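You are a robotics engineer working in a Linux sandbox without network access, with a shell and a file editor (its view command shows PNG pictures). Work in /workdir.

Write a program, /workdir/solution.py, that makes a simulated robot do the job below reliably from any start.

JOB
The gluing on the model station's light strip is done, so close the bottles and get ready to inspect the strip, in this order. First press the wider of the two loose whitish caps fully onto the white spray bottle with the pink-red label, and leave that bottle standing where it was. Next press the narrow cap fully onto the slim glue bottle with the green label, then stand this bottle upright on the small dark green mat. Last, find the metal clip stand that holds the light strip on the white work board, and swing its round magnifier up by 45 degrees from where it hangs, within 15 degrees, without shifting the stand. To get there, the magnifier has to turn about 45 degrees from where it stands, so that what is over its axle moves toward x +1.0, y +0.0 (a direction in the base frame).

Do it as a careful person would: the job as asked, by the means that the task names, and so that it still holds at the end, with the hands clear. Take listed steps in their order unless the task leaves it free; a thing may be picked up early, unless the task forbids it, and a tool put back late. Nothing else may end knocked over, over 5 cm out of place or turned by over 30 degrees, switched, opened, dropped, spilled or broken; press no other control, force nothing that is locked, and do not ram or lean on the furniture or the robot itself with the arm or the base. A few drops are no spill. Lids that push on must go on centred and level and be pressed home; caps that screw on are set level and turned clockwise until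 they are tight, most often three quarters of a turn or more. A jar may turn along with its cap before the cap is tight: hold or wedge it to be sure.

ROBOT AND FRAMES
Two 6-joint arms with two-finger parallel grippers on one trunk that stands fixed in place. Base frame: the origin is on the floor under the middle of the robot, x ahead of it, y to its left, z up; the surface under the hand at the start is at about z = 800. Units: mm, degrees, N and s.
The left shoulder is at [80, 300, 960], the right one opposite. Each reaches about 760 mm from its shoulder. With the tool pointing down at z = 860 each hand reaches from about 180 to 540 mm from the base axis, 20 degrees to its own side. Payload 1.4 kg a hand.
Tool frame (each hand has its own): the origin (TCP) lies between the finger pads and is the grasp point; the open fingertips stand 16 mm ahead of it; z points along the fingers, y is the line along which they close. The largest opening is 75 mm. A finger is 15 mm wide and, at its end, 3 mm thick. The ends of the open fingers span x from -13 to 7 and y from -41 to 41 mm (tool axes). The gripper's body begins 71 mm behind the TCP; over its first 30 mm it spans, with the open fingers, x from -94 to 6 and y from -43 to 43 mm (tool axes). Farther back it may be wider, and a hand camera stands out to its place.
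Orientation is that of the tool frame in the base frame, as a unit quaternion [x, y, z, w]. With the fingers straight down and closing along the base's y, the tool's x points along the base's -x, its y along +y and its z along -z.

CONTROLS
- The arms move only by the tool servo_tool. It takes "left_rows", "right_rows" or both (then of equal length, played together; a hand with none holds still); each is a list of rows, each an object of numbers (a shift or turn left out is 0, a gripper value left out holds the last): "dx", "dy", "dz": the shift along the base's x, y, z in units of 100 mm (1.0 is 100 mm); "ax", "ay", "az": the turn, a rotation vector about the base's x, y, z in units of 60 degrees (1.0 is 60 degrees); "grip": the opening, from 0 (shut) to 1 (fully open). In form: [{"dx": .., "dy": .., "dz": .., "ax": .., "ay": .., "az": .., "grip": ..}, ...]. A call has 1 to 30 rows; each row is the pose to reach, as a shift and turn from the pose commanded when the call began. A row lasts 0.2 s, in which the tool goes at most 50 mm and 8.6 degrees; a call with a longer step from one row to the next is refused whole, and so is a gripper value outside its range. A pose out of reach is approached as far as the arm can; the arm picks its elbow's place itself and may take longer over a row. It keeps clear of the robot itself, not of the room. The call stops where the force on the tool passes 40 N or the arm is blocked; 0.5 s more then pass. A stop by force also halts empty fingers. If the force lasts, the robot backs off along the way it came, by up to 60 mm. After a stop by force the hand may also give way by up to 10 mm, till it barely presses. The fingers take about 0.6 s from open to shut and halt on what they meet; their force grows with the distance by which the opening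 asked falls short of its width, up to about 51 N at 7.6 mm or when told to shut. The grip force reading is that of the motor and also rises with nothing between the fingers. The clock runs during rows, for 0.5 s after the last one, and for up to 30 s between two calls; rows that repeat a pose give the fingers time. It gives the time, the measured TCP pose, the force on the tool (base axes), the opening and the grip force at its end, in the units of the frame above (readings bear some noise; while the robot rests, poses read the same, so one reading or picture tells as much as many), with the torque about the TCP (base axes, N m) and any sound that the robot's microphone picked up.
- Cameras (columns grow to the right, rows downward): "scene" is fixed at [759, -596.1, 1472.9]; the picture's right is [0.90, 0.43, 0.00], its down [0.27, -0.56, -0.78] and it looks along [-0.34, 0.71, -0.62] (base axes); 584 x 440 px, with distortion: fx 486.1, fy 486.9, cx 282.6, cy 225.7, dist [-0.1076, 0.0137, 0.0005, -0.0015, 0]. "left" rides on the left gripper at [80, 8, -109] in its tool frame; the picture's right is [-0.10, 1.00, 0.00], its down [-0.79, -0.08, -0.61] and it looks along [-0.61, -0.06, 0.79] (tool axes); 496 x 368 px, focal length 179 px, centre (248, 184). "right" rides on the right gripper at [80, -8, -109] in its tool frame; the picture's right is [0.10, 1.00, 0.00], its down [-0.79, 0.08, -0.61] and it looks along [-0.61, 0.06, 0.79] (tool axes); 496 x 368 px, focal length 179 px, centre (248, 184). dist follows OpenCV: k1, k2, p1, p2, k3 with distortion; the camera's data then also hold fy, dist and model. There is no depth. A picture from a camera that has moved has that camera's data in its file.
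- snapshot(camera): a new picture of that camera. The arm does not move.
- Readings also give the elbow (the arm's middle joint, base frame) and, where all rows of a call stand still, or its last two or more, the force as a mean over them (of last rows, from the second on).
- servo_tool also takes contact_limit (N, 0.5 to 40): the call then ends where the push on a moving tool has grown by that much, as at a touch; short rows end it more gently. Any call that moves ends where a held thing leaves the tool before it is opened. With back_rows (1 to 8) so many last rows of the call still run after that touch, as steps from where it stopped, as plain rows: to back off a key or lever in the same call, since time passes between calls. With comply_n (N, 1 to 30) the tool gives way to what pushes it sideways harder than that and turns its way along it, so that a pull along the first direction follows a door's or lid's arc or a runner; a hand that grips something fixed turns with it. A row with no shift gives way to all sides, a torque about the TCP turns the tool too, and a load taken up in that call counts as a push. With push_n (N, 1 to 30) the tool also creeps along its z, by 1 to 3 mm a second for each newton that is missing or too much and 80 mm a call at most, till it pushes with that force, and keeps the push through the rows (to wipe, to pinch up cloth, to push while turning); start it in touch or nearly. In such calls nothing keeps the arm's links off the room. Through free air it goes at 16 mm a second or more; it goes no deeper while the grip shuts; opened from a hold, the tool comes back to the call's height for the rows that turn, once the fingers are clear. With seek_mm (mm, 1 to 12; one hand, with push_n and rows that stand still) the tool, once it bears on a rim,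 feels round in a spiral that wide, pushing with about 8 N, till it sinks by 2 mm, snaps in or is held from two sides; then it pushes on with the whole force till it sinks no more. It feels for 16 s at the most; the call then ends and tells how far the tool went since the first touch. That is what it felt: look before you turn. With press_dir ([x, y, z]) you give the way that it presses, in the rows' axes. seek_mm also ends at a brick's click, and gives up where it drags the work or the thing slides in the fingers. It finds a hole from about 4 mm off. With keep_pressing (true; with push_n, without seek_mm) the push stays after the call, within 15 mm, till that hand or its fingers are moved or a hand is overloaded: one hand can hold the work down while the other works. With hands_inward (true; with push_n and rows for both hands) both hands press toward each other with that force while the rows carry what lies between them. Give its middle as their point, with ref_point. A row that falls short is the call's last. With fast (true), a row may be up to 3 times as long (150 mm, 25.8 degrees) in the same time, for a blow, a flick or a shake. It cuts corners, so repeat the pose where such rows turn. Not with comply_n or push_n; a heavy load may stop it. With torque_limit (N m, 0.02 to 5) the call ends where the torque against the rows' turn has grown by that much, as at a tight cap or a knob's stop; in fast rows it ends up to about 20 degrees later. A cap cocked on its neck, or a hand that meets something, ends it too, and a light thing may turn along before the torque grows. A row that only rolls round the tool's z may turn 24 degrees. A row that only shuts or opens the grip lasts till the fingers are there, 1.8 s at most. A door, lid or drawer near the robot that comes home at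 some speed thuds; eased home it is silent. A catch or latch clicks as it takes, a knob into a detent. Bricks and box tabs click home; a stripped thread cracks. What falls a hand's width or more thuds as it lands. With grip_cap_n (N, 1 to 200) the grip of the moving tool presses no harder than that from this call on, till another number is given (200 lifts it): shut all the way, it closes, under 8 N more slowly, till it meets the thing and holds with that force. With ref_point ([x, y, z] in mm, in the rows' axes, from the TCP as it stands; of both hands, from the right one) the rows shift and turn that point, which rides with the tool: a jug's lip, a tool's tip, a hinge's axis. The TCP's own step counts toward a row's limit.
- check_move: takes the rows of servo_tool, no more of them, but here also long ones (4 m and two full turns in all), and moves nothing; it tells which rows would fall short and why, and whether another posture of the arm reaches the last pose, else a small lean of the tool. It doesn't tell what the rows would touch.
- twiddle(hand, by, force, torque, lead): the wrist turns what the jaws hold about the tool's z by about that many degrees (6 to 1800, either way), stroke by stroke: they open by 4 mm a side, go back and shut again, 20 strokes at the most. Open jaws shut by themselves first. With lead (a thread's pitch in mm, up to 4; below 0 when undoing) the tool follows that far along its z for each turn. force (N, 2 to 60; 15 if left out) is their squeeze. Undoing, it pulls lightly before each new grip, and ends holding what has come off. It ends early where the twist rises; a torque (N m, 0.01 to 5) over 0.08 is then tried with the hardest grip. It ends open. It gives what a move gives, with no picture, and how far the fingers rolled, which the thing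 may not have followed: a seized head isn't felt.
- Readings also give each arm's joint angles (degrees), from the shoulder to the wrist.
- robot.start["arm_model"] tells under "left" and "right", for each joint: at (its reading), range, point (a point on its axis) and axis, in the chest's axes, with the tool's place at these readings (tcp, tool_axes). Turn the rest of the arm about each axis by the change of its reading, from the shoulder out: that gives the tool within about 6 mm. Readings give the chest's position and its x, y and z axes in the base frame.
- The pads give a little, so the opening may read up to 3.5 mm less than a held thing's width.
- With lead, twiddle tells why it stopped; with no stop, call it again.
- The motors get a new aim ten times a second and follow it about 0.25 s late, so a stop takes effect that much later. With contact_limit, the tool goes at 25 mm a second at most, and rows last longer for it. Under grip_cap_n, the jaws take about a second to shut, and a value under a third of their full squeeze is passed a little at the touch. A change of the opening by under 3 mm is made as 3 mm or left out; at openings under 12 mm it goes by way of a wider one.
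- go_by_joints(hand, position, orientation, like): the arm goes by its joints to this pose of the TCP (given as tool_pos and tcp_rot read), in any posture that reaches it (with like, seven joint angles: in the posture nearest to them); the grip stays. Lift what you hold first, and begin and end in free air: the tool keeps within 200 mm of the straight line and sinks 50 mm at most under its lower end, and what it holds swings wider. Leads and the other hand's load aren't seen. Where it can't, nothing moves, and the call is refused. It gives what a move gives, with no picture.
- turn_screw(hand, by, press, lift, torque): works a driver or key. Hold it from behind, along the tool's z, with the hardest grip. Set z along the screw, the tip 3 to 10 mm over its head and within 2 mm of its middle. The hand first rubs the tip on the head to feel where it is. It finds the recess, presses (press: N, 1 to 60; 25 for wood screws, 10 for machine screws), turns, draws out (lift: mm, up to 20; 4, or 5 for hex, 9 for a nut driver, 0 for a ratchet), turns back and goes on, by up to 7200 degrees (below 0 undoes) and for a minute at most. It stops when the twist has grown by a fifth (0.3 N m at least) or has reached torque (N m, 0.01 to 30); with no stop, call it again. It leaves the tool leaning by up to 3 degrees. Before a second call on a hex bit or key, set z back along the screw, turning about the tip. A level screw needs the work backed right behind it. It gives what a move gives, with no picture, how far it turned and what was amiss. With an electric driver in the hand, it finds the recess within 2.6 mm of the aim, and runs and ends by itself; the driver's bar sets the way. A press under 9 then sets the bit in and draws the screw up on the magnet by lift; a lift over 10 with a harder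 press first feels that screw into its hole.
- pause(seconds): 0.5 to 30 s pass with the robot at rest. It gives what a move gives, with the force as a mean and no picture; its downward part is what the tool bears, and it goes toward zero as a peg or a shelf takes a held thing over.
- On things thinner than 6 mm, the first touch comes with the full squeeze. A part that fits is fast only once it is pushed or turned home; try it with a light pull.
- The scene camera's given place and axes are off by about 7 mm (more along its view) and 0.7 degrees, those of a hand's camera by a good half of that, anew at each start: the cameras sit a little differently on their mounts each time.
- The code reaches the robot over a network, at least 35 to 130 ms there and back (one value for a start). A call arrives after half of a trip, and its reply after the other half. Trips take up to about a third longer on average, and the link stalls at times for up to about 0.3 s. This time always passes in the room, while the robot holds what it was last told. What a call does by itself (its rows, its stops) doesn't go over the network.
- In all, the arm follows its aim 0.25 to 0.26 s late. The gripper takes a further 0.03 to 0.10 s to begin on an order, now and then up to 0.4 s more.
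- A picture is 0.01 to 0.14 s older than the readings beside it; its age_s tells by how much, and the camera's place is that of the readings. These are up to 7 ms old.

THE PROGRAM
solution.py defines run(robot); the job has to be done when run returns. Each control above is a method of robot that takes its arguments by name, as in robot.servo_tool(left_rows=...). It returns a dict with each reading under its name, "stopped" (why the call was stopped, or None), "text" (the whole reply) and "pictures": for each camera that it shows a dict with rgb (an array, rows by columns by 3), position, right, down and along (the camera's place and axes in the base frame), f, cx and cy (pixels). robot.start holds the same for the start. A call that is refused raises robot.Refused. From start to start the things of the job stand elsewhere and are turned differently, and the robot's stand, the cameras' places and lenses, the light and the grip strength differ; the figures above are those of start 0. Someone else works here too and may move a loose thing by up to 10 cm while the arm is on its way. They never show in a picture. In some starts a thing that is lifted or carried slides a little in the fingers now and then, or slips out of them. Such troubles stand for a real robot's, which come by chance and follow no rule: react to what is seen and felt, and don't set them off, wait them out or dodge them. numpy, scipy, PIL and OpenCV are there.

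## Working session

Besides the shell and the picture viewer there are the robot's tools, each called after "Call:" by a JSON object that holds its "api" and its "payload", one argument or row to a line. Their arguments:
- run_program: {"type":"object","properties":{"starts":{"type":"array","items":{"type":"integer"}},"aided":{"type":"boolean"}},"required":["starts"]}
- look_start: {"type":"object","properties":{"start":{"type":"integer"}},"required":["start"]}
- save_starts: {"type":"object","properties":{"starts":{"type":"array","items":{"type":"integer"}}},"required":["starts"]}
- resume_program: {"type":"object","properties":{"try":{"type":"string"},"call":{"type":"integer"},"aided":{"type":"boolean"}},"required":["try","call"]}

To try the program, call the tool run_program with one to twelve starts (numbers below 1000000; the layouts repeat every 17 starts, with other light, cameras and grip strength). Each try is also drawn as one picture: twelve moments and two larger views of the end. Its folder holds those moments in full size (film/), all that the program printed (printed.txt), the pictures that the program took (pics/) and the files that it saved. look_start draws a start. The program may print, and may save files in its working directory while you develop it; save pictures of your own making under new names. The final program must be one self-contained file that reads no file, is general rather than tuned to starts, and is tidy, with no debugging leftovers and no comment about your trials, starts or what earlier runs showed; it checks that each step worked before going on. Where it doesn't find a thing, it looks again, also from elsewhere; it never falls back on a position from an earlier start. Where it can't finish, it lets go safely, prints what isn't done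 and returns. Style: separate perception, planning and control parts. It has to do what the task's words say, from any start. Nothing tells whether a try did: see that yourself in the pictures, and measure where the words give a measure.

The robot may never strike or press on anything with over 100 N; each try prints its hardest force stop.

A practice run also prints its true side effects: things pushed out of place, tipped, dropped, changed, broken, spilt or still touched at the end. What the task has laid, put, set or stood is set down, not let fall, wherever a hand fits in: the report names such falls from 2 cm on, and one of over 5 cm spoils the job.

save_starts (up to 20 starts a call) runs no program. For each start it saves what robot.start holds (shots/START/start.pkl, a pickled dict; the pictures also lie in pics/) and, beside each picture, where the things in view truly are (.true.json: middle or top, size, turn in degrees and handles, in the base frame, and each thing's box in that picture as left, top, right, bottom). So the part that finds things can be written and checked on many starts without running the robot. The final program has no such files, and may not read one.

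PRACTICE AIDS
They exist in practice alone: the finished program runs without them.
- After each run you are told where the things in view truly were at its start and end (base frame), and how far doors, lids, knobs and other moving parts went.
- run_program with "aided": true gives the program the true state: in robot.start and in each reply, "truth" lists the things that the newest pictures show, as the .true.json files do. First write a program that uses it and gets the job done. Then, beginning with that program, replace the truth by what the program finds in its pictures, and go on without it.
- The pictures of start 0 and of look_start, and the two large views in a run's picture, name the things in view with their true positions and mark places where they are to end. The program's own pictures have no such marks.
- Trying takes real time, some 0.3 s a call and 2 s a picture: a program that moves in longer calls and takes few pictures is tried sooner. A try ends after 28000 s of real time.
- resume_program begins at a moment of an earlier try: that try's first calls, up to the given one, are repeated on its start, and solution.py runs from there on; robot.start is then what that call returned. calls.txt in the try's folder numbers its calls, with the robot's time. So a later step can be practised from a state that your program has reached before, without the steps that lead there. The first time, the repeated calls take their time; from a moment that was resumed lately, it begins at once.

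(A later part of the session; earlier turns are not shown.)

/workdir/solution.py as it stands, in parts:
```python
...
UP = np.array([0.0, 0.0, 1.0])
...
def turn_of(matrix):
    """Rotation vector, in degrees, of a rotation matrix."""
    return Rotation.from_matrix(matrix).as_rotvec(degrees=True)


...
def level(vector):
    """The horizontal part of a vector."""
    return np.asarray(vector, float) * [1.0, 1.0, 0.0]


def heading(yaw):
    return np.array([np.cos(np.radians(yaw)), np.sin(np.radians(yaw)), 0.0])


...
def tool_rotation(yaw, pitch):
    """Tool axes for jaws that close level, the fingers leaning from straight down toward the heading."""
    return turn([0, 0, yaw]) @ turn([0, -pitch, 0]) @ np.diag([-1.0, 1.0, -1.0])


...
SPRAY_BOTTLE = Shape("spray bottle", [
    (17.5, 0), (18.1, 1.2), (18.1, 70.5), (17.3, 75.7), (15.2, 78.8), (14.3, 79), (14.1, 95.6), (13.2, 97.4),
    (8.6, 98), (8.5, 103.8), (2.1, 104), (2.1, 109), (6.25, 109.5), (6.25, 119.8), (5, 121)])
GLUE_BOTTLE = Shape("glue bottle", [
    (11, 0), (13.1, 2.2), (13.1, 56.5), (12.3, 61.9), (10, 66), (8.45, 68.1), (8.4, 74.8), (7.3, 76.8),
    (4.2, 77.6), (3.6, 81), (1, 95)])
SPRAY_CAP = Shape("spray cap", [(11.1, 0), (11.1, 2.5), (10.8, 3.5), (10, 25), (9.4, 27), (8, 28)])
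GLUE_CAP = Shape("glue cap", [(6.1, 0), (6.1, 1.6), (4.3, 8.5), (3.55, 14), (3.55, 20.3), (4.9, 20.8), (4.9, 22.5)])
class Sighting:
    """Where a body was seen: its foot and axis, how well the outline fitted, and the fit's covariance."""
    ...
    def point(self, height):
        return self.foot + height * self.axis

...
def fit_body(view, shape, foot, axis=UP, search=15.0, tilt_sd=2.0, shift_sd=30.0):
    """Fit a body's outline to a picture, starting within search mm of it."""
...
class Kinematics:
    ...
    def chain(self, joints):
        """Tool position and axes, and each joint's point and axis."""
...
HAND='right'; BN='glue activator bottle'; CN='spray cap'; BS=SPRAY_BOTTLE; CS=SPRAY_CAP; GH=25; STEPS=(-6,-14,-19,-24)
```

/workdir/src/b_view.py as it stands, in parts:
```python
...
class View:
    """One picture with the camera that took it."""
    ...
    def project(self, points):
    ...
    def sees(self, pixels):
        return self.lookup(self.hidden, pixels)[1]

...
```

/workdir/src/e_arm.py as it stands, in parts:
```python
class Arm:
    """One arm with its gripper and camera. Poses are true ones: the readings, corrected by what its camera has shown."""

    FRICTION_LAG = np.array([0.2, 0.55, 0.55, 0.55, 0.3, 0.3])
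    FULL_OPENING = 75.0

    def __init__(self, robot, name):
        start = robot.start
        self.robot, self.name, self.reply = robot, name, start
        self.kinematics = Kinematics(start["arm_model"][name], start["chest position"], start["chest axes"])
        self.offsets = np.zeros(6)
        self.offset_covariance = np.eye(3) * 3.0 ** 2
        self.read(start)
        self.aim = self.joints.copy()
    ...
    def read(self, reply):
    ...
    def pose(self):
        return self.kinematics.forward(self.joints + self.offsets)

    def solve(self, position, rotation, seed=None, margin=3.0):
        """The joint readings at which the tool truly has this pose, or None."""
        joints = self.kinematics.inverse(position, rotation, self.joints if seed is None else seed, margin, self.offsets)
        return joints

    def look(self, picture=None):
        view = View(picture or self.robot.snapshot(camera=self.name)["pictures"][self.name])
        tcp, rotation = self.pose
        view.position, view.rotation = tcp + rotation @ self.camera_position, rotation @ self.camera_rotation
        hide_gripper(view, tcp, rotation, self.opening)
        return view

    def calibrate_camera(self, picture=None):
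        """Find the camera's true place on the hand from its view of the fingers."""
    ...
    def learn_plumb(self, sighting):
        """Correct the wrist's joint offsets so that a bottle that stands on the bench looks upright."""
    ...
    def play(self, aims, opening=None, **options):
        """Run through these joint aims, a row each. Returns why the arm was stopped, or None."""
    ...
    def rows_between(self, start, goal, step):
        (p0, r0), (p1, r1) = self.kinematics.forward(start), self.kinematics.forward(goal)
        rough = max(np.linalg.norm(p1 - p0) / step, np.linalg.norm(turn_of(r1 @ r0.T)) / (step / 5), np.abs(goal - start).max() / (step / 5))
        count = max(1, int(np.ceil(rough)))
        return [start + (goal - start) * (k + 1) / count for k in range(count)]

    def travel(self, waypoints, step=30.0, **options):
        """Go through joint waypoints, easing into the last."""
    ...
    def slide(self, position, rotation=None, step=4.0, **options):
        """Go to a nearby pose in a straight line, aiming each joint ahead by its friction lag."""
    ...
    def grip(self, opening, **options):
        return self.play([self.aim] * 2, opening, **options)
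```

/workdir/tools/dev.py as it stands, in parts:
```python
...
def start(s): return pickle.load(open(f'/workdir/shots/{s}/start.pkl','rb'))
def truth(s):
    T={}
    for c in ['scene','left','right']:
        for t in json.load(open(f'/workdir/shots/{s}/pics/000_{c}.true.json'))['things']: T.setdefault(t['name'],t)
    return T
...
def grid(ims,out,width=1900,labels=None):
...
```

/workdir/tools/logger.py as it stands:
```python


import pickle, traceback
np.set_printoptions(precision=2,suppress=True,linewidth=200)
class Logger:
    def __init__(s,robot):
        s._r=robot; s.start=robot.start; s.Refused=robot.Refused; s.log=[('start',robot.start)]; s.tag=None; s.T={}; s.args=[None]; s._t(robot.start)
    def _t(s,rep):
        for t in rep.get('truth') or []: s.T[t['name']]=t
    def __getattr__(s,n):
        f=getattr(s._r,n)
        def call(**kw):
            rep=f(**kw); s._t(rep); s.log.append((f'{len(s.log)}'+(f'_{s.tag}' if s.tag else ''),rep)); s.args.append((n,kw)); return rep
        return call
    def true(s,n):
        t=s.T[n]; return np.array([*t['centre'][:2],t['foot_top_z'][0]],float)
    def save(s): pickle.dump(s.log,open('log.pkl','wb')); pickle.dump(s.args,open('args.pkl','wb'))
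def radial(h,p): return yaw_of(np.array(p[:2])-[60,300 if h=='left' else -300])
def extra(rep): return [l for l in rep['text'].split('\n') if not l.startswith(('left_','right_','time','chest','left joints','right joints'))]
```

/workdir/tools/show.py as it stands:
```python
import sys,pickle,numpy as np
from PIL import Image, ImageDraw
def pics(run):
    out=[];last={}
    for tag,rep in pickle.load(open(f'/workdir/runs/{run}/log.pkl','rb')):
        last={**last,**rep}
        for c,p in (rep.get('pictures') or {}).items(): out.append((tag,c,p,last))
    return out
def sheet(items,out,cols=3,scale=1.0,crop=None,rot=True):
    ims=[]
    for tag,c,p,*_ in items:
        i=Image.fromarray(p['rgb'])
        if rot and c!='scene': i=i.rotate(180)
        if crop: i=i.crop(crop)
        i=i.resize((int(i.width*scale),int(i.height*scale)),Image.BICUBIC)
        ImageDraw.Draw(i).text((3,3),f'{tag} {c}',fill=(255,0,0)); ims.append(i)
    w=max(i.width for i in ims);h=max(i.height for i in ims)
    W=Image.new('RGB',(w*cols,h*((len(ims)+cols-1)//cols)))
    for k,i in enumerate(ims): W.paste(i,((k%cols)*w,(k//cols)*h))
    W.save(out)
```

View /workdir/view/a.png

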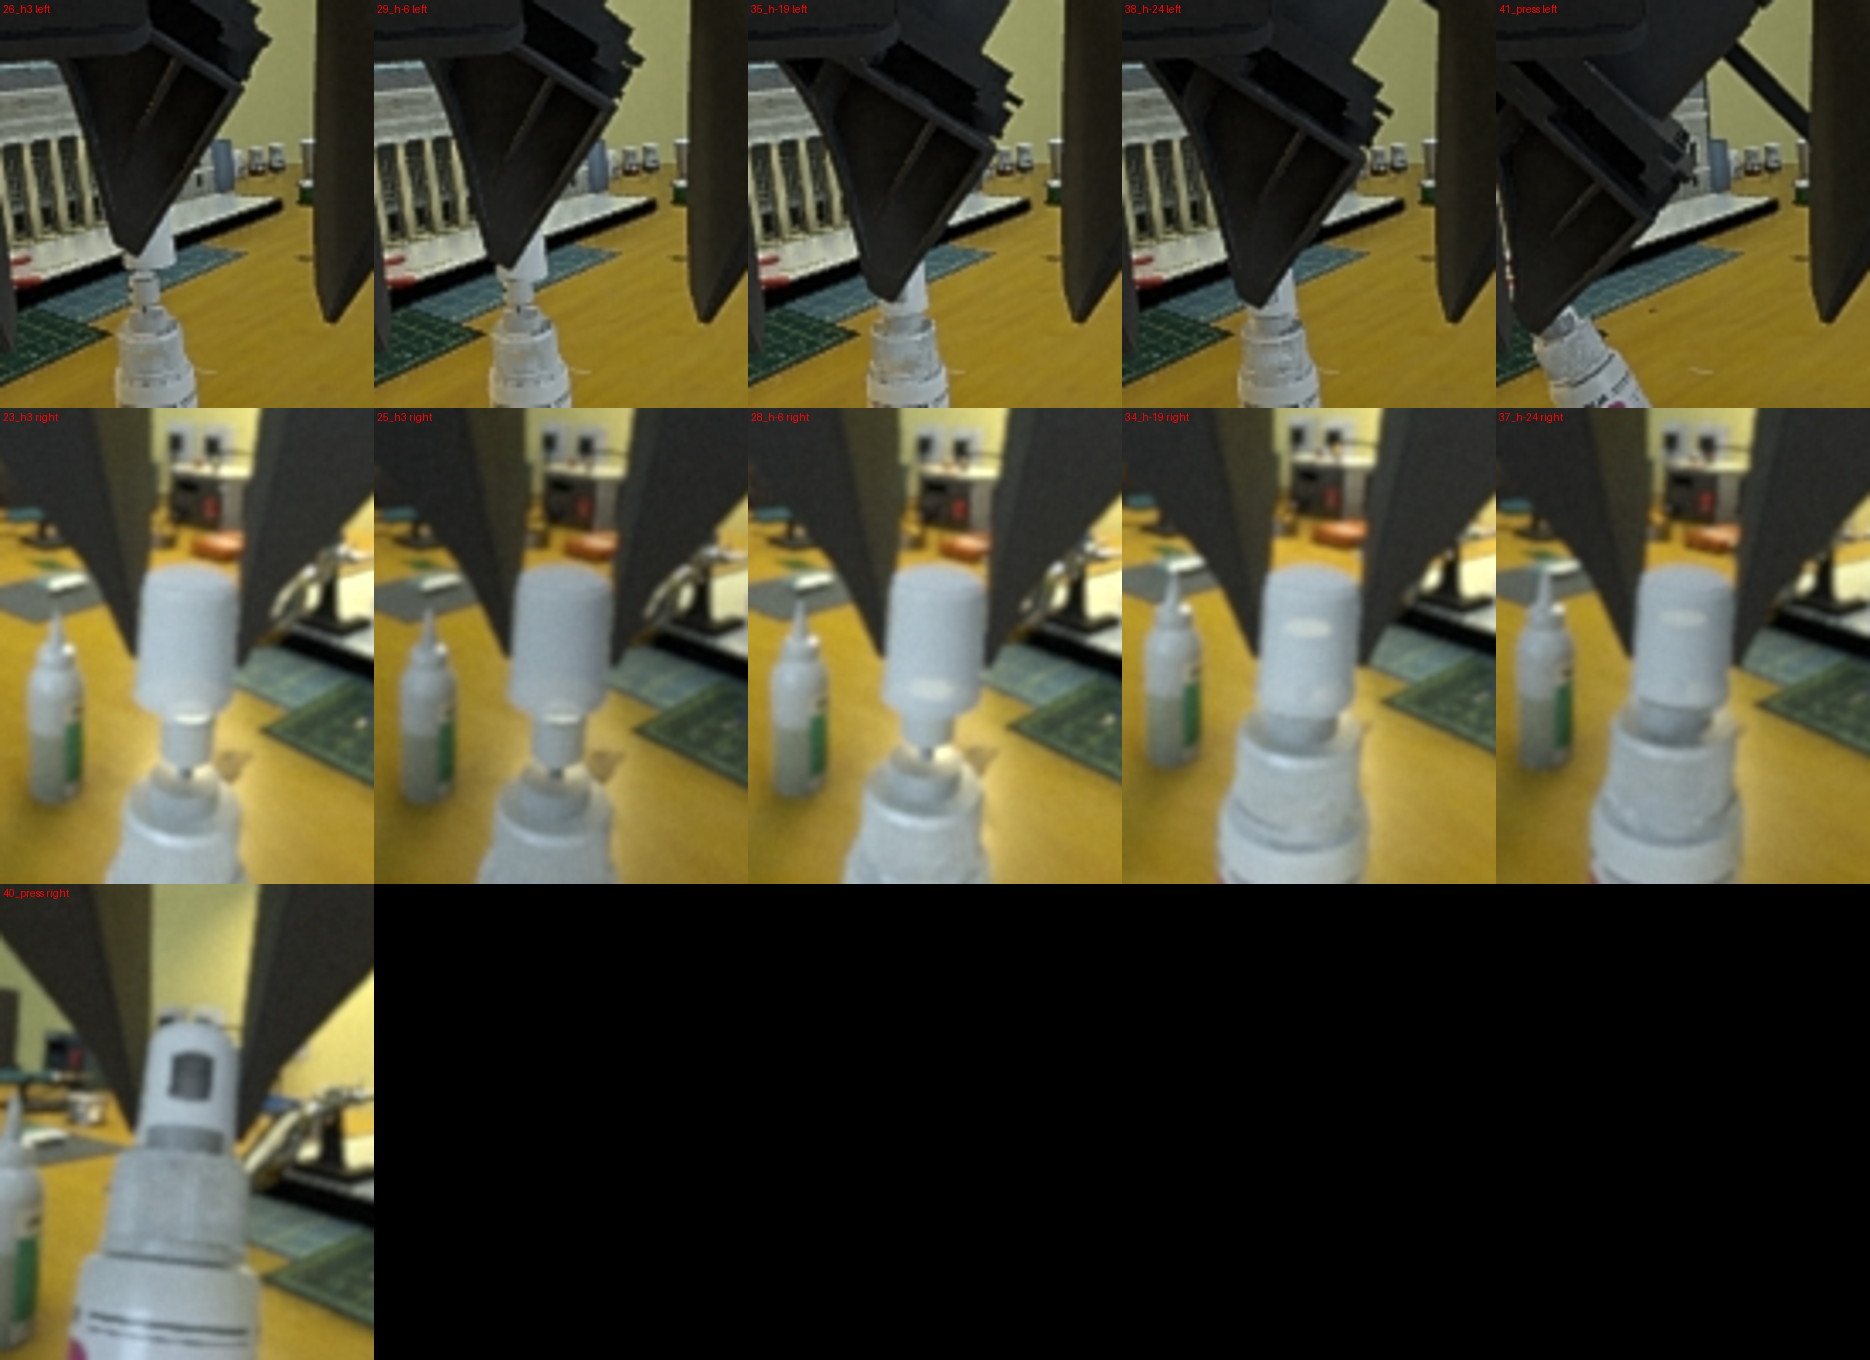

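```bash
cd /workdir; python - <<'EOF'
s=open('src/e_arm.py').read()
s=s.replace('''    FULL_OPENING = 75.0
''','''    STIFFNESS = np.radians([80.0, 80.0, 80.0, 10.0, 10.0, 10.0]) * 1000  # N mm for each degree
    FULL_OPENING = 75.0
''')
s+='''
    def bend_for(self, joints, point, force):
        """How far ahead of these joints to aim so that the tool exerts this force at this point."""
        _, _, points, axes = self.kinematics.chain(joints + self.offsets)
        return np.cross(axes, point - points) @ force / self.STIFFNESS
'''
open('src/e_arm.py','w').write(s)
EOF
cat > tools/e7.py <<'EOF'
def main(robot):
    A={h:Arm(robot,h) for h in('left','right')}
    for h,a in A.items():
        a.calibrate_camera(robot.start['pictures'][h])
    home={}
    for h,a in A.items():
        home[h]=a.solve(a.pose[0]+[0,0,90],tool_rotation(0,20)); a.travel([home[h]])
    for job in JOBS:
        cap(robot,A,*job)
        for h,a in A.items():
            a.travel([a.solve(a.pose[0]*[1,1,0]+[0,0,980],a.pose[1]),home[h]],opening=75)
def cap(robot,A,HAND,BN,CN,BS,CS,GH,SEAT,P,GRIP,STEPS,LEVELS,BIAS):
    a=A[HAND]; o=A['left' if HAND=='right' else 'right']
    bt=robot.true(BN); ct=robot.true(CN); yb=radial(HAND,bt); yc=radial(HAND,ct)
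    def st(tag):
        print(tag,len(robot.log)-1,'w',a.opening,'F',a.reply.get(HAND+'_mean force',a.force),extra(a.reply),[(robot.T[k]['centre'],robot.T[k].get('tilt')) for k in(BN,CN)])
    def seeb(g,**kw):
        pic=robot.snapshot(camera=a.name)['pictures'][a.name]
        for k in range(2):
            v=a.look(pic); f=fit_body(v,BS,g,**kw)
            if k==0 and f.quality>0.5: a.learn_plumb(f)
        print('  bottle',f.foot,'tilt',np.degrees(f.axis[:2]),'q %.2f'%f.quality,'off',a.offsets[3:]); return v,f
    a.travel([a.solve(bt+[0,0,BS.height+45],tool_rotation(yb,P))]); v,B=seeb(bt,search=25)
    R=tool_rotation(yc,P); u=heading(yc)
    a.travel([a.solve(ct+[0,0,160],R),a.solve(ct+[0,0,60],R)],opening=45)
    C=Sighting(CS,ct)
    for dz in (20,0,0):
        v=a.look(); C=fit_body(v,CS,C.foot,search=20 if dz==20 else 6,tilt_sd=0.5); print('  cap',C.foot,'q %.2f'%C.quality,'rel',(C.foot-a.pose[0])@np.array([u,np.cross(UP,u),UP]).T)
        a.slide(C.foot-4*u+UP*(GH+dz),R)
    v=a.look(); C=fit_body(v,CS,C.foot,search=4,tilt_sd=0.5); print('  cap',C.foot,'q %.2f'%C.quality,'rel',(C.foot-a.pose[0])@np.array([u,np.cross(UP,u),UP]).T)
    a.grip(0,grip_cap_n=GRIP); st('gripped'); print(a.reply[HAND+'_finger_force'])
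    p,Rt=a.pose; held=(C.foot-p)@Rt; held[1]=0; hax=UP@Rt
    def seec(v):
        p,Rt=a.pose; f=fit_body(v,CS,p+Rt@held,Rt@hax,search=0,tilt_sd=4,shift_sd=3); print('  held',(f.foot-p)@Rt,'vs',held,'ax',f.axis@Rt,'q %.2f seen %.2f'%(f.quality,f.seen)); return f
    robot.tag='held'; seec(a.look())
    a.slide(a.pose[0]+[0,0,20]); st('lifted'); f=seec(a.look()); held=(f.foot-a.pose[0])@a.pose[1]
    R=tool_rotation(yb,P); u=heading(yb); F=np.array([u,np.cross(UP,u),UP])
    a.travel([a.solve(a.pose[0]*[1,1,0]+[0,0,975],a.pose[1]),a.solve(B.foot+UP*(BS.height+20)-R@held,R)]); st('over')
    yo=radial(o.name,bt); 
    for po in (35,45,55):
        w=[o.solve(bt-heading(yo)*130+UP*170,tool_rotation(yo,po)),o.solve(bt-heading(yo)*110+UP*(BS.height+35),tool_rotation(yo,po))]
        if all(x is not None for x in w): o.travel(w); break
    bias=np.array(BIAS)@F
    for h in (8,4):
        robot.tag=f'h{h}'
        v,B=seeb(B.foot,search=8); seec(v); p,Rt=a.pose; print('  err',F@(p+Rt@held-B.point(BS.height)))
        a.slide(B.point(BS.height)+UP*h-R@held+bias,R)
    v,B=seeb(B.foot,search=8); p,Rt=a.pose; print('  err',F@(p+Rt@held-B.point(BS.height))); o.look(); st('aligned')
    seat=B.point(SEAT)
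    for h in STEPS:
        robot.tag=f'h{h}'
        r=a.slide(seat+UP*h-R@held+bias,R); p,Rt=a.pose; print('  at',F@(p+Rt@held-seat),r); a.look(); o.look(); st('down')
    p0,R0=a.pose
    for f in LEVELS:
        robot.tag=f'f{f}'
        p=np.r_[p0[:2],a.pose[0][2]]; q=a.solve(p,R0); aim=q+a.bend_for(q,p+R0@held,-UP*f)
        r=a.play(a.rows_between(a.aim,aim,8)+[aim]*3); p,Rt=a.pose; print('  f',f,'at',F@(p+Rt@held-seat),'turn',F@turn_of(Rt@R0.T),r); 
        if f in SHOT: a.look(); o.look()
        st('   ')
        if r or np.linalg.norm(level(p-p0))>10: break
    aim=a.solve(*a.pose); a.play(a.rows_between(a.aim,aim,8)+[aim]*3); p,Rt=a.pose; print('  eased',F@(p+Rt@held-seat))
    robot.tag='eased'; a.look(); o.look(); st('eased')
    a.grip(45); st('open'); a.slide(a.pose[0]+UP*40); robot.tag='end'; a.look(); o.look(); st('end')
SHOT=(4,8,12,16,20)
JOBS=[('right','glue activator bottle','spray cap',SPRAY_BOTTLE,SPRAY_CAP,25,98,30,20,(14,8),(1,2,4,6,8,10,12,14,16,20),(0,0,0)),
      ('left','instant glue bottle','glue cap',GLUE_BOTTLE,GLUE_CAP,21,77.5,30,20,(12,7),(1,2,4,6,8,10,12,14,16,20),(0,0,0))]
EOF
cat src/*.py tools/logger.py tools/e7.py > solution.py
```

```text
(no output)
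```

Call:
{"api": "run_program", "payload": {
  "starts": [0],
  "aided": true
}}

```text
start 0: the program crashed; ended at 0 s after 0 calls; force stops 0; side effects: none; picture: runs/008_start0/film.png
truly, at the start (base frame, mm): glue activator bottle middle [414.0, -14.0, 852.0], turned -167.0 degrees; instant glue bottle middle [475.0, 125.0, 847.0], turned 54.0 degrees; small craft mat middle [654.0, -22.0, 803.0], turned -90.0 degrees; magnifier middle [669.0, 135.0, 856.0], turned to -0.2 degrees (shut -5.0, open 95.0); glue cap middle [490.0, 230.0, 811.0], turned -90.0 degrees; spray cap middle [500.0, -110.0, 814.0], turned -90.0 degrees; activator spray button middle [414.0, -14.0, 915.0], slid to -0.0 (shut 0.0, open 5.0); notched model roof middle [670.0, 400.0, 810.0], turned -84.0 degrees; spare-clamp wing nut middle [739.0, 219.0, 863.0], turned to -0.0 degrees (shut -180.0, open 90.0); model entrance steps middle [630.0, 560.0, 806.0], turned -86.0 degrees; magnifier wing nut middle [725.0, 131.0, 886.0], turned to 0.0 degrees (shut -180.0, open 90.0); model wall panel middle [510.0, -650.0, 801.0], turned -90.0 degrees; stand cross bar middle [750.0, 147.0, 876.0], turned to -0.0 degrees (shut -60.0, open 60.0); helping-hands stand middle [750.0, 136.0, 851.0], turned -91.0 degrees; green circuit board middle [725.0, 502.0, 801.0], turned -98.0 degrees; pliers handle middle [744.0, -114.0, 828.0], turned to 34.0 degrees (shut 0.0, open 50.0)
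truly, at the end (base frame, mm): glue activator bottle middle [414.0, -14.0, 852.0], turned -167.0 degrees; instant glue bottle middle [475.0, 125.0, 847.0], turned 54.0 degrees; small craft mat middle [654.0, -22.0, 803.0], turned -90.0 degrees; magnifier middle [669.0, 135.0, 856.0], turned to -0.2 degrees (shut -5.0, open 95.0); glue cap middle [490.0, 230.0, 811.0], turned -90.0 degrees; spray cap middle [500.0, -110.0, 814.0], turned -90.0 degrees; activator spray button middle [414.0, -14.0, 915.0], slid to -0.0 (shut 0.0, open 5.0); notched model roof middle [670.0, 400.0, 810.0], turned -84.0 degrees; spare-clamp wing nut middle [739.0, 219.0, 863.0], turned to -0.0 degrees (shut -180.0, open 90.0); model entrance steps middle [630.0, 560.0, 806.0], turned -86.0 degrees; magnifier wing nut middle [725.0, 131.0, 886.0], turned to 0.0 degrees (shut -180.0, open 90.0); model wall panel middle [510.0, -650.0, 801.0], turned -90.0 degrees; stand cross bar middle [750.0, 147.0, 876.0], turned to -0.0 degrees (shut -60.0, open 60.0); helping-hands stand middle [750.0, 136.0, 851.0], turned -91.0 degrees; green circuit board middle [725.0, 502.0, 801.0], turned -98.0 degrees; pliers handle middle [744.0, -114.0, 828.0], turned to 34.0 degrees (shut 0.0, open 50.0)
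truly, parts that move: magnifier turns from -5 (shut) to 95 (open) degrees: -0.2 at the start, -0.2 to -0.2 on the way, -0.2 at the end; activator spray button slides from 0 (shut) to 5 (open) mm: -0 at the start, -0 to -0 on the way, -0 at the end; spare-clamp wing nut turns from -180 (shut) to 90 (open) degrees: -0 at the start, -0 to -0 on the way, -0 at the end; magnifier wing nut turns from -180 (shut) to 90 (open) degrees: 0 at the start, 0 to 0 on the way, 0 at the end; stand cross bar turns from -60 (shut) to 60 (open) degrees: -0 at the start, -0 to -0 on the way, -0 at the end; pliers handle turns from 0 (shut) to 50 (open) degrees: 34 at the start, 34 to 34 on the way, 34 at the end
Traceback (most recent call last):
KeyError: 'run'
```

```bash
cd /workdir; cat >> tools/logger.py <<'EOF'
def run(robot):
    robot=Logger(robot)
    try: main(robot)
    finally: robot.save()
EOF
cat src/*.py tools/logger.py tools/e7.py > solution.py
```

```text
(no output)
```

Call:
{"api": "run_program", "payload": {
  "starts": [0],
  "aided": true
}}

```text
start 0: the program ran to its end; ended at 122 s after 116 calls; force stops 0; side effects: none; picture: runs/009_start0/film.png
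truly, at the start (base frame, mm): glue activator bottle middle [414.0, -14.0, 852.0], turned -167.0 degrees; instant glue bottle middle [475.0, 125.0, 847.0], turned 54.0 degrees; small craft mat middle [654.0, -22.0, 803.0], turned -90.0 degrees; magnifier middle [669.0, 135.0, 856.0], turned to -0.2 degrees (shut -5.0, open 95.0); glue cap middle [490.0, 230.0, 811.0], turned -90.0 degrees; spray cap middle [500.0, -110.0, 814.0], turned -90.0 degrees; activator spray button middle [414.0, -14.0, 915.0], slid to -0.0 (shut 0.0, open 5.0); notched model roof middle [670.0, 400.0, 810.0], turned -84.0 degrees; spare-clamp wing nut middle [739.0, 219.0, 863.0], turned to -0.0 degrees (shut -180.0, open 90.0); model entrance steps middle [630.0, 560.0, 806.0], turned -86.0 degrees; magnifier wing nut middle [725.0, 131.0, 886.0], turned to 0.0 degrees (shut -180.0, open 90.0); model wall panel middle [510.0, -650.0, 801.0], turned -90.0 degrees; stand cross bar middle [750.0, 147.0, 876.0], turned to -0.0 degrees (shut -60.0, open 60.0); helping-hands stand middle [750.0, 136.0, 851.0], turned -91.0 degrees; green circuit board middle [725.0, 502.0, 801.0], turned -98.0 degrees; pliers handle middle [744.0, -114.0, 828.0], turned to 34.0 degrees (shut 0.0, open 50.0)
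truly, at the end (base frame, mm): glue activator bottle middle [414.0, -14.0, 852.0], turned -167.0 degrees; instant glue bottle middle [475.0, 125.0, 847.0], turned 54.0 degrees; small craft mat middle [654.0, -22.0, 803.0], turned -90.0 degrees; magnifier middle [669.0, 135.0, 856.0], turned to -0.2 degrees (shut -5.0, open 95.0); glue cap middle [475.0, 125.0, 888.0], turned -80.0 degrees; spray cap middle [414.0, -14.0, 912.0], turned -73.0 degrees; notched model roof middle [670.0, 400.0, 810.0], turned -84.0 degrees; spare-clamp wing nut middle [739.0, 219.0, 863.0], turned to -0.0 degrees (shut -180.0, open 90.0); magnifier wing nut middle [725.0, 131.0, 886.0], turned to 0.0 degrees (shut -180.0, open 90.0); model entrance steps middle [630.0, 560.0, 806.0], turned -86.0 degrees; stand cross bar middle [750.0, 147.0, 876.0], turned to -0.0 degrees (shut -60.0, open 60.0); helping-hands stand middle [750.0, 136.0, 851.0], turned -91.0 degrees; model wall panel middle [510.0, -650.0, 801.0], turned -90.0 degrees; pliers handle middle [744.0, -114.0, 828.0], turned to 34.0 degrees (shut 0.0, open 50.0); green circuit board middle [725.0, 502.0, 801.0], turned -98.0 degrees; clip arm middle [764.0, 76.0, 921.0], turned to -0.0 degrees (shut -60.0, open 60.0)
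truly, parts that move: magnifier turns from -5 (shut) to 95 (open) degrees: -0.2 at the start, -0.2 to -0.2 on the way, -0.2 at the end; activator spray button slides from 0 (shut) to 5 (open) mm: -0 at the start, -0 to -0 on the way, -0 at the end; spare-clamp wing nut turns from -180 (shut) to 90 (open) degrees: -0 at the start, -0 to -0 on the way, -0 at the end; magnifier wing nut turns from -180 (shut) to 90 (open) degrees: 0 at the start, 0 to 0 on the way, 0 at the end; stand cross bar turns from -60 (shut) to 60 (open) degrees: -0 at the start, -0 to -0 on the way, -0 at the end; pliers handle turns from 0 (shut) to 50 (open) degrees: 34 at the start, 34 to 34 on the way, 34 at the end; clip wing nut turns from -180 (shut) to 90 (open) degrees: 0 at the start, 0 to 0 on the way, 0 at the end; clip arm turns from -60 (shut) to 60 (open) degrees: -0 at the start, -0 to -0 on the way, -0 at the end
0.01  0.02] q 0.90 off [-0.79  1.3  -0.78]
  held [ 3.55 -0.24 19.11] vs [ 3.68 -0.57 18.8 ] ax [-0.49  0.02 -0.87] q 0.70 seen 0.50
  err [-0.22  0.14  8.27]
  bottle [477.83 129.79 798.09] tilt [-0.06  0.06] q 0.93 off [-0.76  1.33 -0.8 ]
  err [-0.6  -0.3   3.59]
aligned 81 w 10.7 F [-0.1  1.5  2. ] [] [([475.0, 125.0, 847.0], 0), ([473.0, 126.0, 911.0], 1)]
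  at [ 0.43  1.45 10.82] None
down 84 w 10.7 F [0.4 0.2 1.7] [] [([475.0, 125.0, 848.0], 0), ([474.0, 127.0, 901.0], 1)]
  at [ 0.25 -1.06  5.89] None
down 87 w 10.7 F [-3.2  1.2  0.1] [] [([474.0, 125.0, 848.0], 1), ([473.0, 126.0, 896.0], 1)]
  f 1 at [-0.67 -0.41  5.49] turn [0.04 0.04 0.27] None
    88 w 10.7 F [2.44, -0.42, 0.9] [] [([474.0, 125.0, 848.0], 1), ([472.0, 126.0, 895.0], 1)]
  f 2 at [-4.95 -0.5   1.34] turn [0.03 1.   0.06] None
    89 w 10.7 F [0.82, -0.22, 1.28] [] [([471.0, 127.0, 848.0], 4), ([469.0, 128.0, 891.0], 1)]
  f 4 at [-3.35 -0.16 -0.7 ] turn [0.07 0.64 0.17] None
    92 w 10.7 F [0.75, 0.04, 3.53] [] [([472.0, 126.0, 848.0], 3), ([470.0, 127.0, 890.0], 0)]
  f 6 at [-2.63  0.02 -1.38] turn [0.09 0.53 0.18] None
    93 w 10.7 F [-1.64, 1.09, 5.31] [] [([473.0, 126.0, 848.0], 2), ([471.0, 127.0, 889.0], 1)]
  f 8 at [-1.45  0.06 -2.22] turn [0.19 0.18 0.07] None
    96 w 10.7 F [-2.2, 0.97, 6.76] [] [([474.0, 126.0, 848.0], 1), ([472.0, 126.0, 889.0], 2)]
  f 10 at [-2.07  0.58 -4.17] turn [ 0.18  0.41 -0.05] None
    97 w 9.9 F [0.1, 0.13, 8.56] ['heard: snap'] [([474.0, 126.0, 847.0], 0), ([474.0, 126.0, 888.0], 2)]
  f 12 at [-2.15  0.76 -5.07] turn [ 0.18  0.41 -0.05] None
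    100 w 9.7 F [-1.0, 0.42, 11.87] [] [([474.0, 126.0, 847.0], 0), ([474.0, 126.0, 888.0], 1)]
  f 14 at [-2.57  1.51 -5.27] turn [0.25 0.46 0.11] None
    101 w 9.7 F [1.05, -0.47, 15.07] [] [([474.0, 126.0, 847.0], 0), ([474.0, 125.0, 888.0], 1)]
  f 16 at [-3.49  0.69 -6.  ] turn [ 0.24  0.68 -0.01] None
    104 w 9.7 F [-0.17, -0.22, 15.83] [] [([474.0, 126.0, 847.0], 0), ([474.0, 125.0, 888.0], 1)]
  f 20 at [-4.19  0.46 -6.98] turn [ 0.28  1.17 -0.1 ] None
    107 w 9.7 F [-1.42, 0.52, 19.61] [] [([474.0, 125.0, 847.0], 0), ([474.0, 125.0, 888.0], 1)]
  eased [ 0.35  0.33 -2.69]
eased 110 w 9.7 F [-1.13, 0.51, 0.99] ['heard: pop'] [([475.0, 125.0, 847.0], 0), ([475.0, 125.0, 888.0], 1)]
open 111 w 44.7 F [1.59, -0.43, 0.78] ['heard: snap'] [([475.0, 125.0, 847.0], 0), ([475.0, 125.0, 888.0], 0)]
end 114 w 44.7 F [ 0.3 -1.  -2. ] [] [([475.0, 125.0, 847.0], 0), ([475.0, 125.0, 888.0], 0)]
```

```bash
cd /workdir; head -72 runs/009_start0/printed.txt | cut -c1-220; cat > tools/t7.py <<'EOF'
from dev import *
P=pics('009_start0')
it=[p for p in P[3:] if int(p[0].split('_')[0])>62]
print([(p[0],p[1]) for p in it])
L=[p for p in it if p[1]=='left'][2:]; R=[p for p in it if p[1]=='right']
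sheet(L,'view/b.png',cols=9,scale=3,crop=(213,140,283,250))
sheet(R,'view/a.png',cols=10,scale=3,crop=(215,130,278,230))
a,b=Image.open('view/a.png'),Image.open('view/b.png'); W=Image.new('RGB',(a.width,a.height+b.height)); W.paste(a,(0,0)); W.paste(b,(0,a.height)); W.save('view/a.png')
EOF
python tools/t7.py
```

```text
  bottle [423.72 -14.34 797.55] tilt [0.19 0.16] q 0.74 off [-2.71 -0.55  0.31]
  cap [ 512.78 -108.65  793.02] q 0.86 rel [ 11.44  -4.18 -74.11]
  cap [ 514.29 -107.33  792.83] q 0.88 rel [  4.46   1.   -45.62]
  cap [ 514.13 -105.    792.49] q 0.88 rel [  6.     1.65 -26.27]
  cap [ 514.11 -104.9   792.67] q 0.86 rel [  4.88   0.14 -25.4 ]
gripped 13 w 19.4 F [-2.72, -1.61, 0.35] [] [([414.0, -14.0, 852.0], 0), ([499.0, -108.0, 814.0], 1)]
19.4
  held [10.12 -0.13 23.36] vs [ 9.64  0.   24.11] ax [-0.5   0.02 -0.87] q 0.87 seen 0.59
lifted 15 w 19.4 F [ 0.5 -0.4 -2.4] [] [([414.0, -14.0, 852.0], 0), ([497.0, -109.0, 830.0], 1)]
  held [10.33 -0.03 23.18] vs [ 9.64  0.   24.11] ax [-0.51  0.01 -0.86] q 0.90 seen 0.58
over 17 w 19.4 F [3.2 3.2 0.2] [] [([414.0, -14.0, 852.0], 0), ([411.0, -17.0, 954.0], 1)]
  bottle [423.5  -14.71 798.21] tilt [0. 0.] q 0.81 off [-2.69 -0.54  0.31]
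  held [10.65 -0.03 22.66] vs [10.33 -0.03 23.18] ax [-0.51 -0.02 -0.86] q 0.82 seen 0.58
  err [ 0.65 -0.09 16.06]
  bottle [423.2  -14.73 797.89] tilt [-0.02 -0.01] q 0.72 off [-2.69 -0.53  0.31]
  held [10.32 -0.17 23.09] vs [10.33 -0.03 23.18] ax [-0.5  -0.   -0.87] q 0.67 seen 0.58
  err [0.66 0.02 7.55]
  bottle [423.57 -14.53 797.76] tilt [-0.02  0.03] q 0.71 off [-2.7  -0.56  0.33]
  err [-0.37  0.71  4.7 ]
aligned 24 w 19.4 F [2.7 2.6 2. ] [] [([414.0, -14.0, 852.0], 0), ([410.0, -17.0, 943.0], 0)]
  at [ 5.69 -1.52 19.86] None
down 27 w 19.4 F [1.4 1.6 3. ] [] [([416.0, -13.0, 853.0], 2), ([414.0, -14.0, 935.0], 2)]
  at [2.41 0.65 7.42] None
down 30 w 19.4 F [-2.8 -2.9  0.3] [] [([414.0, -14.0, 852.0], 1), ([412.0, -16.0, 923.0], 1)]
  f 1 at [ 1.49 -0.43  6.55] turn [-0.1   0.3  -0.18] None
    31 w 19.4 F [1.96, 1.51, 1.13] [] [([413.0, -15.0, 852.0], 1), ([411.0, -16.0, 922.0], 1)]
  f 2 at [-0.53 -0.2   3.16] turn [-0.12  0.66 -0.08] None
    32 w 19.4 F [0.56, 0.62, 1.73] [] [([412.0, -15.0, 853.0], 2), ([410.0, -17.0, 919.0], 1)]
  f 4 at [-1.65 -0.32 -1.24] turn [-0.12  0.66 -0.08] None
    35 w 19.4 F [0.58, 0.7, 2.56] [] [([412.0, -16.0, 853.0], 3), ([409.0, -18.0, 914.0], 1)]
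  f 6 at [ 0.79  0.17 -2.4 ] turn [-0.24  0.08  0.04] None
    36 w 19.4 F [1.07, 0.52, 5.86] [] [([413.0, -15.0, 852.0], 1), ([411.0, -16.0, 914.0], 1)]
  f 8 at [ 2.18  0.03 -2.74] turn [-0.22 -0.19  0.09] None
    39 w 19.4 F [0.79, 0.45, 7.54] [] [([413.0, -15.0, 852.0], 1), ([412.0, -15.0, 913.0], 2)]
  f 10 at [ 2.34 -0.28 -3.25] turn [-0.32 -0.16  0.06] None
    40 w 19.4 F [-1.1, -0.99, 8.94] [] [([413.0, -14.0, 852.0], 0), ([413.0, -15.0, 913.0], 2)]
  f 12 at [ 1.96 -0.32 -3.81] turn [-0.34  0.12  0.01] None
    43 w 19.4 F [-1.3, -0.8, 10.62] [] [([413.0, -14.0, 852.0], 0), ([413.0, -15.0, 913.0], 2)]
  f 14 at [ 1.47 -0.91 -5.45] turn [-0.41  0.26 -0.01] None
    44 w 19.4 F [0.01, 0.23, 13.93] ['heard: snap'] [([414.0, -14.0, 852.0], 0), ([413.0, -14.0, 912.0], 1)]
  f 16 at [ 1.19 -0.46 -5.96] turn [-0.51  0.3  -0.04] None
    47 w 19.4 F [-0.49, -0.83, 15.73] [] [([414.0, -14.0, 852.0], 0), ([413.0, -14.0, 912.0], 0)]
  f 20 at [-0.84 -2.05 -8.25] turn [-0.5   0.67 -0.08] None
    50 w 19.4 F [-0.15, 0.67, 19.74] [] [([414.0, -14.0, 852.0], 0), ([414.0, -14.0, 912.0], 0)]
  eased [ 5.4  -0.81 -3.65]
eased 53 w 19.4 F [-0.84, -0.57, 0.61] [] [([414.0, -14.0, 852.0], 0), ([414.0, -14.0, 912.0], 0)]
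open 54 w 45.4 F [0.74, 0.73, 0.48] [] [([414.0, -14.0, 852.0], 0), ([414.0, -14.0, 912.0], 0)]
end 57 w 45.4 F [ 2.2  2.4 -1.4] [] [([414.0, -14.0, 852.0], 0), ([414.0, -14.0, 912.0], 0)]
  bottle [477.77 129.51 798.68] tilt [ 0.14 -0.03] q 0.92 off [-0.76  1.27 -0.72]
  cap [493.1  235.42 797.26] q 0.85 rel [ -0.17   5.36 -68.72]
  cap [494.05 235.23 796.05] q 0.80 rel [  4.45   1.01 -41.87]
  cap [494.15 235.22 796.28] q 0.88 rel [  4.66  -1.42 -21.22]
  cap [494.02 233.44 796.67] q 0.87 rel [  5.25  -0.98 -19.53]
gripped 70 w 10.7 F [-1.25, 0.17, 0.98] [] [([475.0, 125.0, 847.0], 0), ([490.0, 230.0, 811.0], 1)]
22.5
  held [ 3.66 -0.52 18.86] vs [ 3.13  0.   18.86] ax [-0.48  0.03 -0.88] q 0.75 seen 0.47
lifted 72 w 10.7 F [-0.7  0.6 -1.4] [] [([475.0, 125.0, 847.0], 0), ([489.0, 231.0, 829.0], 1)]
  held [ 3.68 -0.57 18.8 ] vs [ 3.13  0.   18.86] ax [-0.48  0.02 -0.88] q 0.72 seen 0.50
over 74 w 10.7 F [0.7 1.1 1.5] [] [([475.0, 125.0, 847.0], 0), ([473.0, 127.0, 935.0], 1)]
  bottle [477.47 130.1  798.53] tilt [0.04 0.01] q 0.93 off [-0.8   1.28 -0.78]
  held [ 6.39  0.39 14.17] vs [ 3.68 -0.57 18.8 ] ax [-0.52 -0.05 -0.85] q 0.67 seen 0.49
  err [ 0.58  0.52 26.99]
  bottle [477.56 129.81 797.83] tilt [-0.01  0.02] q 0.90 off [-0.79  1.3  -0.78]
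  held [ 3.55 -0.24 19.11] vs [ 3.68 -0.57 18.8 ] ax [-0.49  0.02 -0.87] q 0.70 seen 0.50
  err [-0.22  0.14  8.27]
  bottle [477.83 129.79 798.09] tilt [-0.06  0.06] q 0.93 off [-0.76  1.33 -0.8 ]
  err [-0.6  -0.3   3.59]
aligned 81 w 10.7 F [-0.1  1.5  2. ] [] [([475.0, 125.0, 847.0], 0), ([473.0, 126.0, 911.0], 1)]
  at [ 0.43  1.45 10.82] None
down 84 w 10.7 F [0.4 0.2 1.7] [] [([475.0, 125.0, 848.0], 0), ([474.0, 127.0, 901.0], 1)]
  at [ 0.25 -1.06  5.89] None
down 87 w 10.7 F [-3.2  1.2  0.1] [] [([474.0, 125.0, 848.0], 1), ([473.0, 126.0, 896.0], 1)]
[('63_end', 'left'), ('65_end', 'left'), ('67_end', 'left'), ('69_end', 'left'), ('71_held', 'left'), ('73_held', 'left'), ('76_h8', 'left'), ('78_h4', 'left'), ('80_h4', 'left'), ('81_h4', 'right'), ('83_h12', 'left'), ('84_h12', 'right'), ('86_h7', 'left'), ('87_h7', 'right'), ('91_f4', 'left'), ('92_f4', 'right'), ('95_f8', 'left'), ('96_f8', 'right'), ('99_f12', 'left'), ('100_f12', 'right'), ('103_f16', 'left'), ('104_f16', 'right'), ('106_f20', 'left'), ('107_f20', 'right'), ('109_eased', 'left'), ('110_eased', 'right'), ('113_end', 'left'), ('114_end', 'right')]
```

View /workdir/view/a.png

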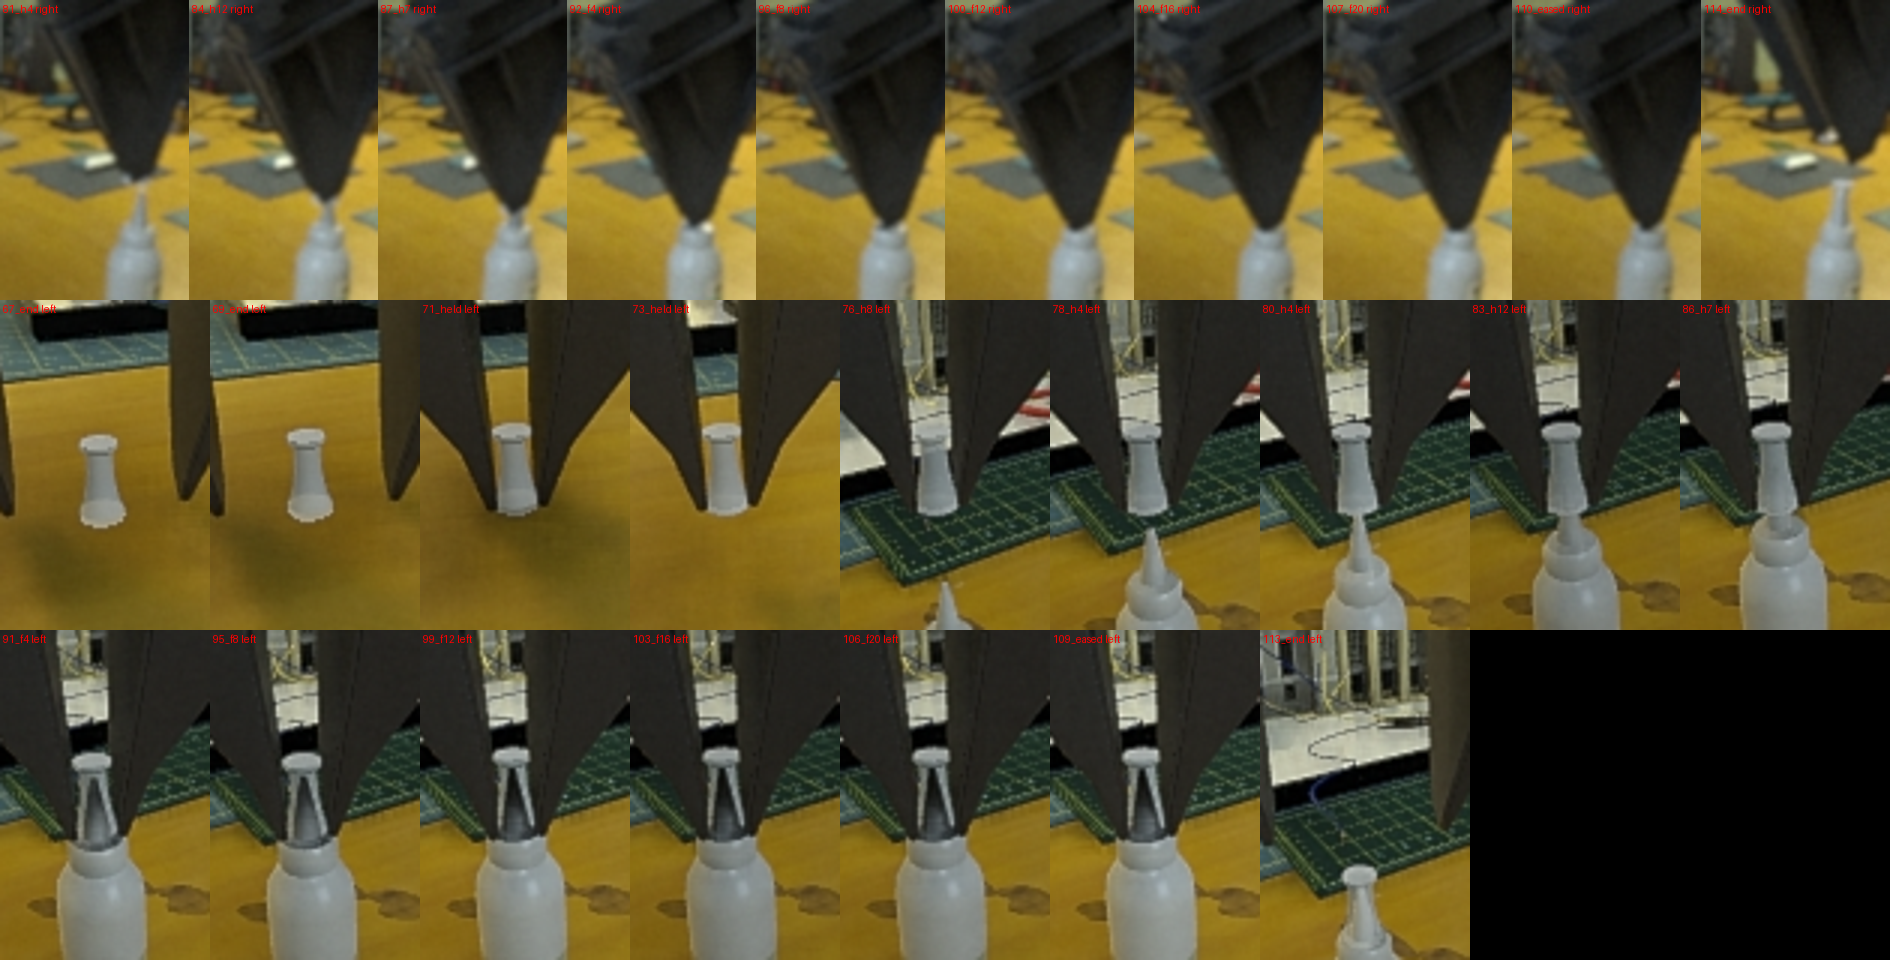

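```bash
cd /workdir; cat > tools/t8.py <<'EOF'
from dev import *
out=[]
for run in ['002_start0','003_start0','004_start0','005_start0','006_start0']:
    try: P=pics(run)
    except Exception as e: print(run,e); continue
    for tag,c,p,last in P:
        v=View(p); m=np.array([669,135,856.]); d=np.linalg.norm(m-v.position); uv=v.project(m)
        if d<330 and v.sees(uv[None])[0]: print(run,tag,c,round(d),uv,v.position); out.append((d,run,tag,c,p,uv))
out.sort(key=lambda x:x[0])
ims=[]
for d,run,tag,c,p,uv in out[:6]:
    r=int(95*179/d); im=cv2.getRectSubPix(p['rgb'],(2*r,2*r),tuple(uv.tolist())); ims.append(cv2.resize(im,(600,600),interpolation=cv2.INTER_CUBIC)[::-1,::-1])
grid(ims,'view/a.png')
T=truth(0)
for k in T:
    if any(w in k for w in('magn','stand','clip','clamp')): print(json.dumps({a:b for a,b in T[k].items() if a not in('box',)}))
EOF
python tools/t8.py
```

```text
002_start0 left_0_30_45 left 325 [300.08 153.76] [359.4 181.7 943.6]
002_start0 left_-20_25_50 left 310 [301.97 139.93] [371.3 178.  929.2]
003_start0 gc1 left 255 [188.58 224.07] [432.5 229.7 857.8]
003_start0 gc2 left 246 [185.83 234.51] [442.  228.9 848.1]
003_start0 gb1 left 271 [277.36 170.26] [401.2 129.8 898.5]
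003_start0 gb2 left 250 [274.64 182.23] [421.  130.3 885.6]
003_start0 gb3 left 250 [278.92 180.12] [431.  128.6 931.9]
003_start0 mg1 left 233 [291.86 139.34] [476.1 119.7 986.2]
003_start0 mg2 left 191 [279.25 127.93] [519.9 183.  964.6]
003_start0 mg3 left 190 [282.76 130.5 ] [521.1 188.5 963.3]
003_start0 mg4 left 194 [281.1  122.11] [521.2 188.7 969.8]
004_start0 left_u_12 left 324 [302.04 163.34] [370.  177.  973.8]
005_start0 gc0 left 244 [186.58 215.13] [445.7 228.8 886.5]
005_start0 gc1 left 243 [185.38 225.62] [445.1 229.9 850.4]
005_start0 gc2 left 258 [188.13 219.12] [430.9 231.6 836.8]
005_start0 gc3 left 239 [183.5  202.09] [450.2 229.1 839.3]
005_start0 gc4 left 229 [180.96 204.  ] [460.2 228.  836.7]
005_start0 gc5 left 273 [194.73 213.98] [414.4 230.7 830.2]
005_start0 gb0 left 303 [284.67 200.28] [376.6 143.8 933.9]
005_start0 gb1 left 297 [286.43 209.11] [375.7 143.9 900.5]
005_start0 gb2 left 285 [289.62 219.2 ] [385.8 141.  883.6]
005_start0 gb3 left 268 [291.33 202.44] [402.4 136.9 878. ]
005_start0 gb4 left 259 [290.62 190.67] [411.5 135.2 879.2]
005_start0 gb5 left 251 [290.5  173.82] [424.9 132.5 914. ]
005_start0 sc4 right 326 [380.23 208.93] [ 460.7 -114.7  837.8]
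{"name": "magnifier", "centre": [669.0, 135.0, 856.0], "handles": [[702.0, 134.0, 871.0]], "moves": "turns", "axis": [0.04, 1.0, 0.0], "pivot": [738.0, 132.0, 881.0], "now": -0.2, "shut_open": [-5.0, 95.0]}
{"name": "spare-clamp wing nut", "centre": [739.0, 219.0, 863.0], "handles": [[739.0, 221.0, 865.0]], "moves": "turns", "axis": [0.15, -0.63, -0.76], "pivot": [740.0, 217.0, 860.0], "now": -0.0, "shut_open": [-180.0, 90.0]}
{"name": "magnifier wing nut", "centre": [725.0, 131.0, 886.0], "handles": [[725.0, 130.0, 889.0]], "moves": "turns", "axis": [0.25, 0.26, -0.93], "pivot": [726.0, 132.0, 883.0], "now": 0.0, "shut_open": [-180.0, 90.0]}
{"name": "stand cross bar", "centre": [750.0, 147.0, 876.0], "handles": [[745.0, 180.0, 866.0]], "moves": "turns", "axis": [0.0, 0.0, 1.0], "pivot": [740.0, 136.0, 873.0], "now": -0.0, "shut_open": [-60.0, 60.0]}
{"name": "helping-hands stand", "centre": [750.0, 136.0, 851.0], "size": [52.0, 49.0, 54.0], "yaw": -91.0, "tilt": 0, "foot_top_z": [824.0, 878.0]}
```

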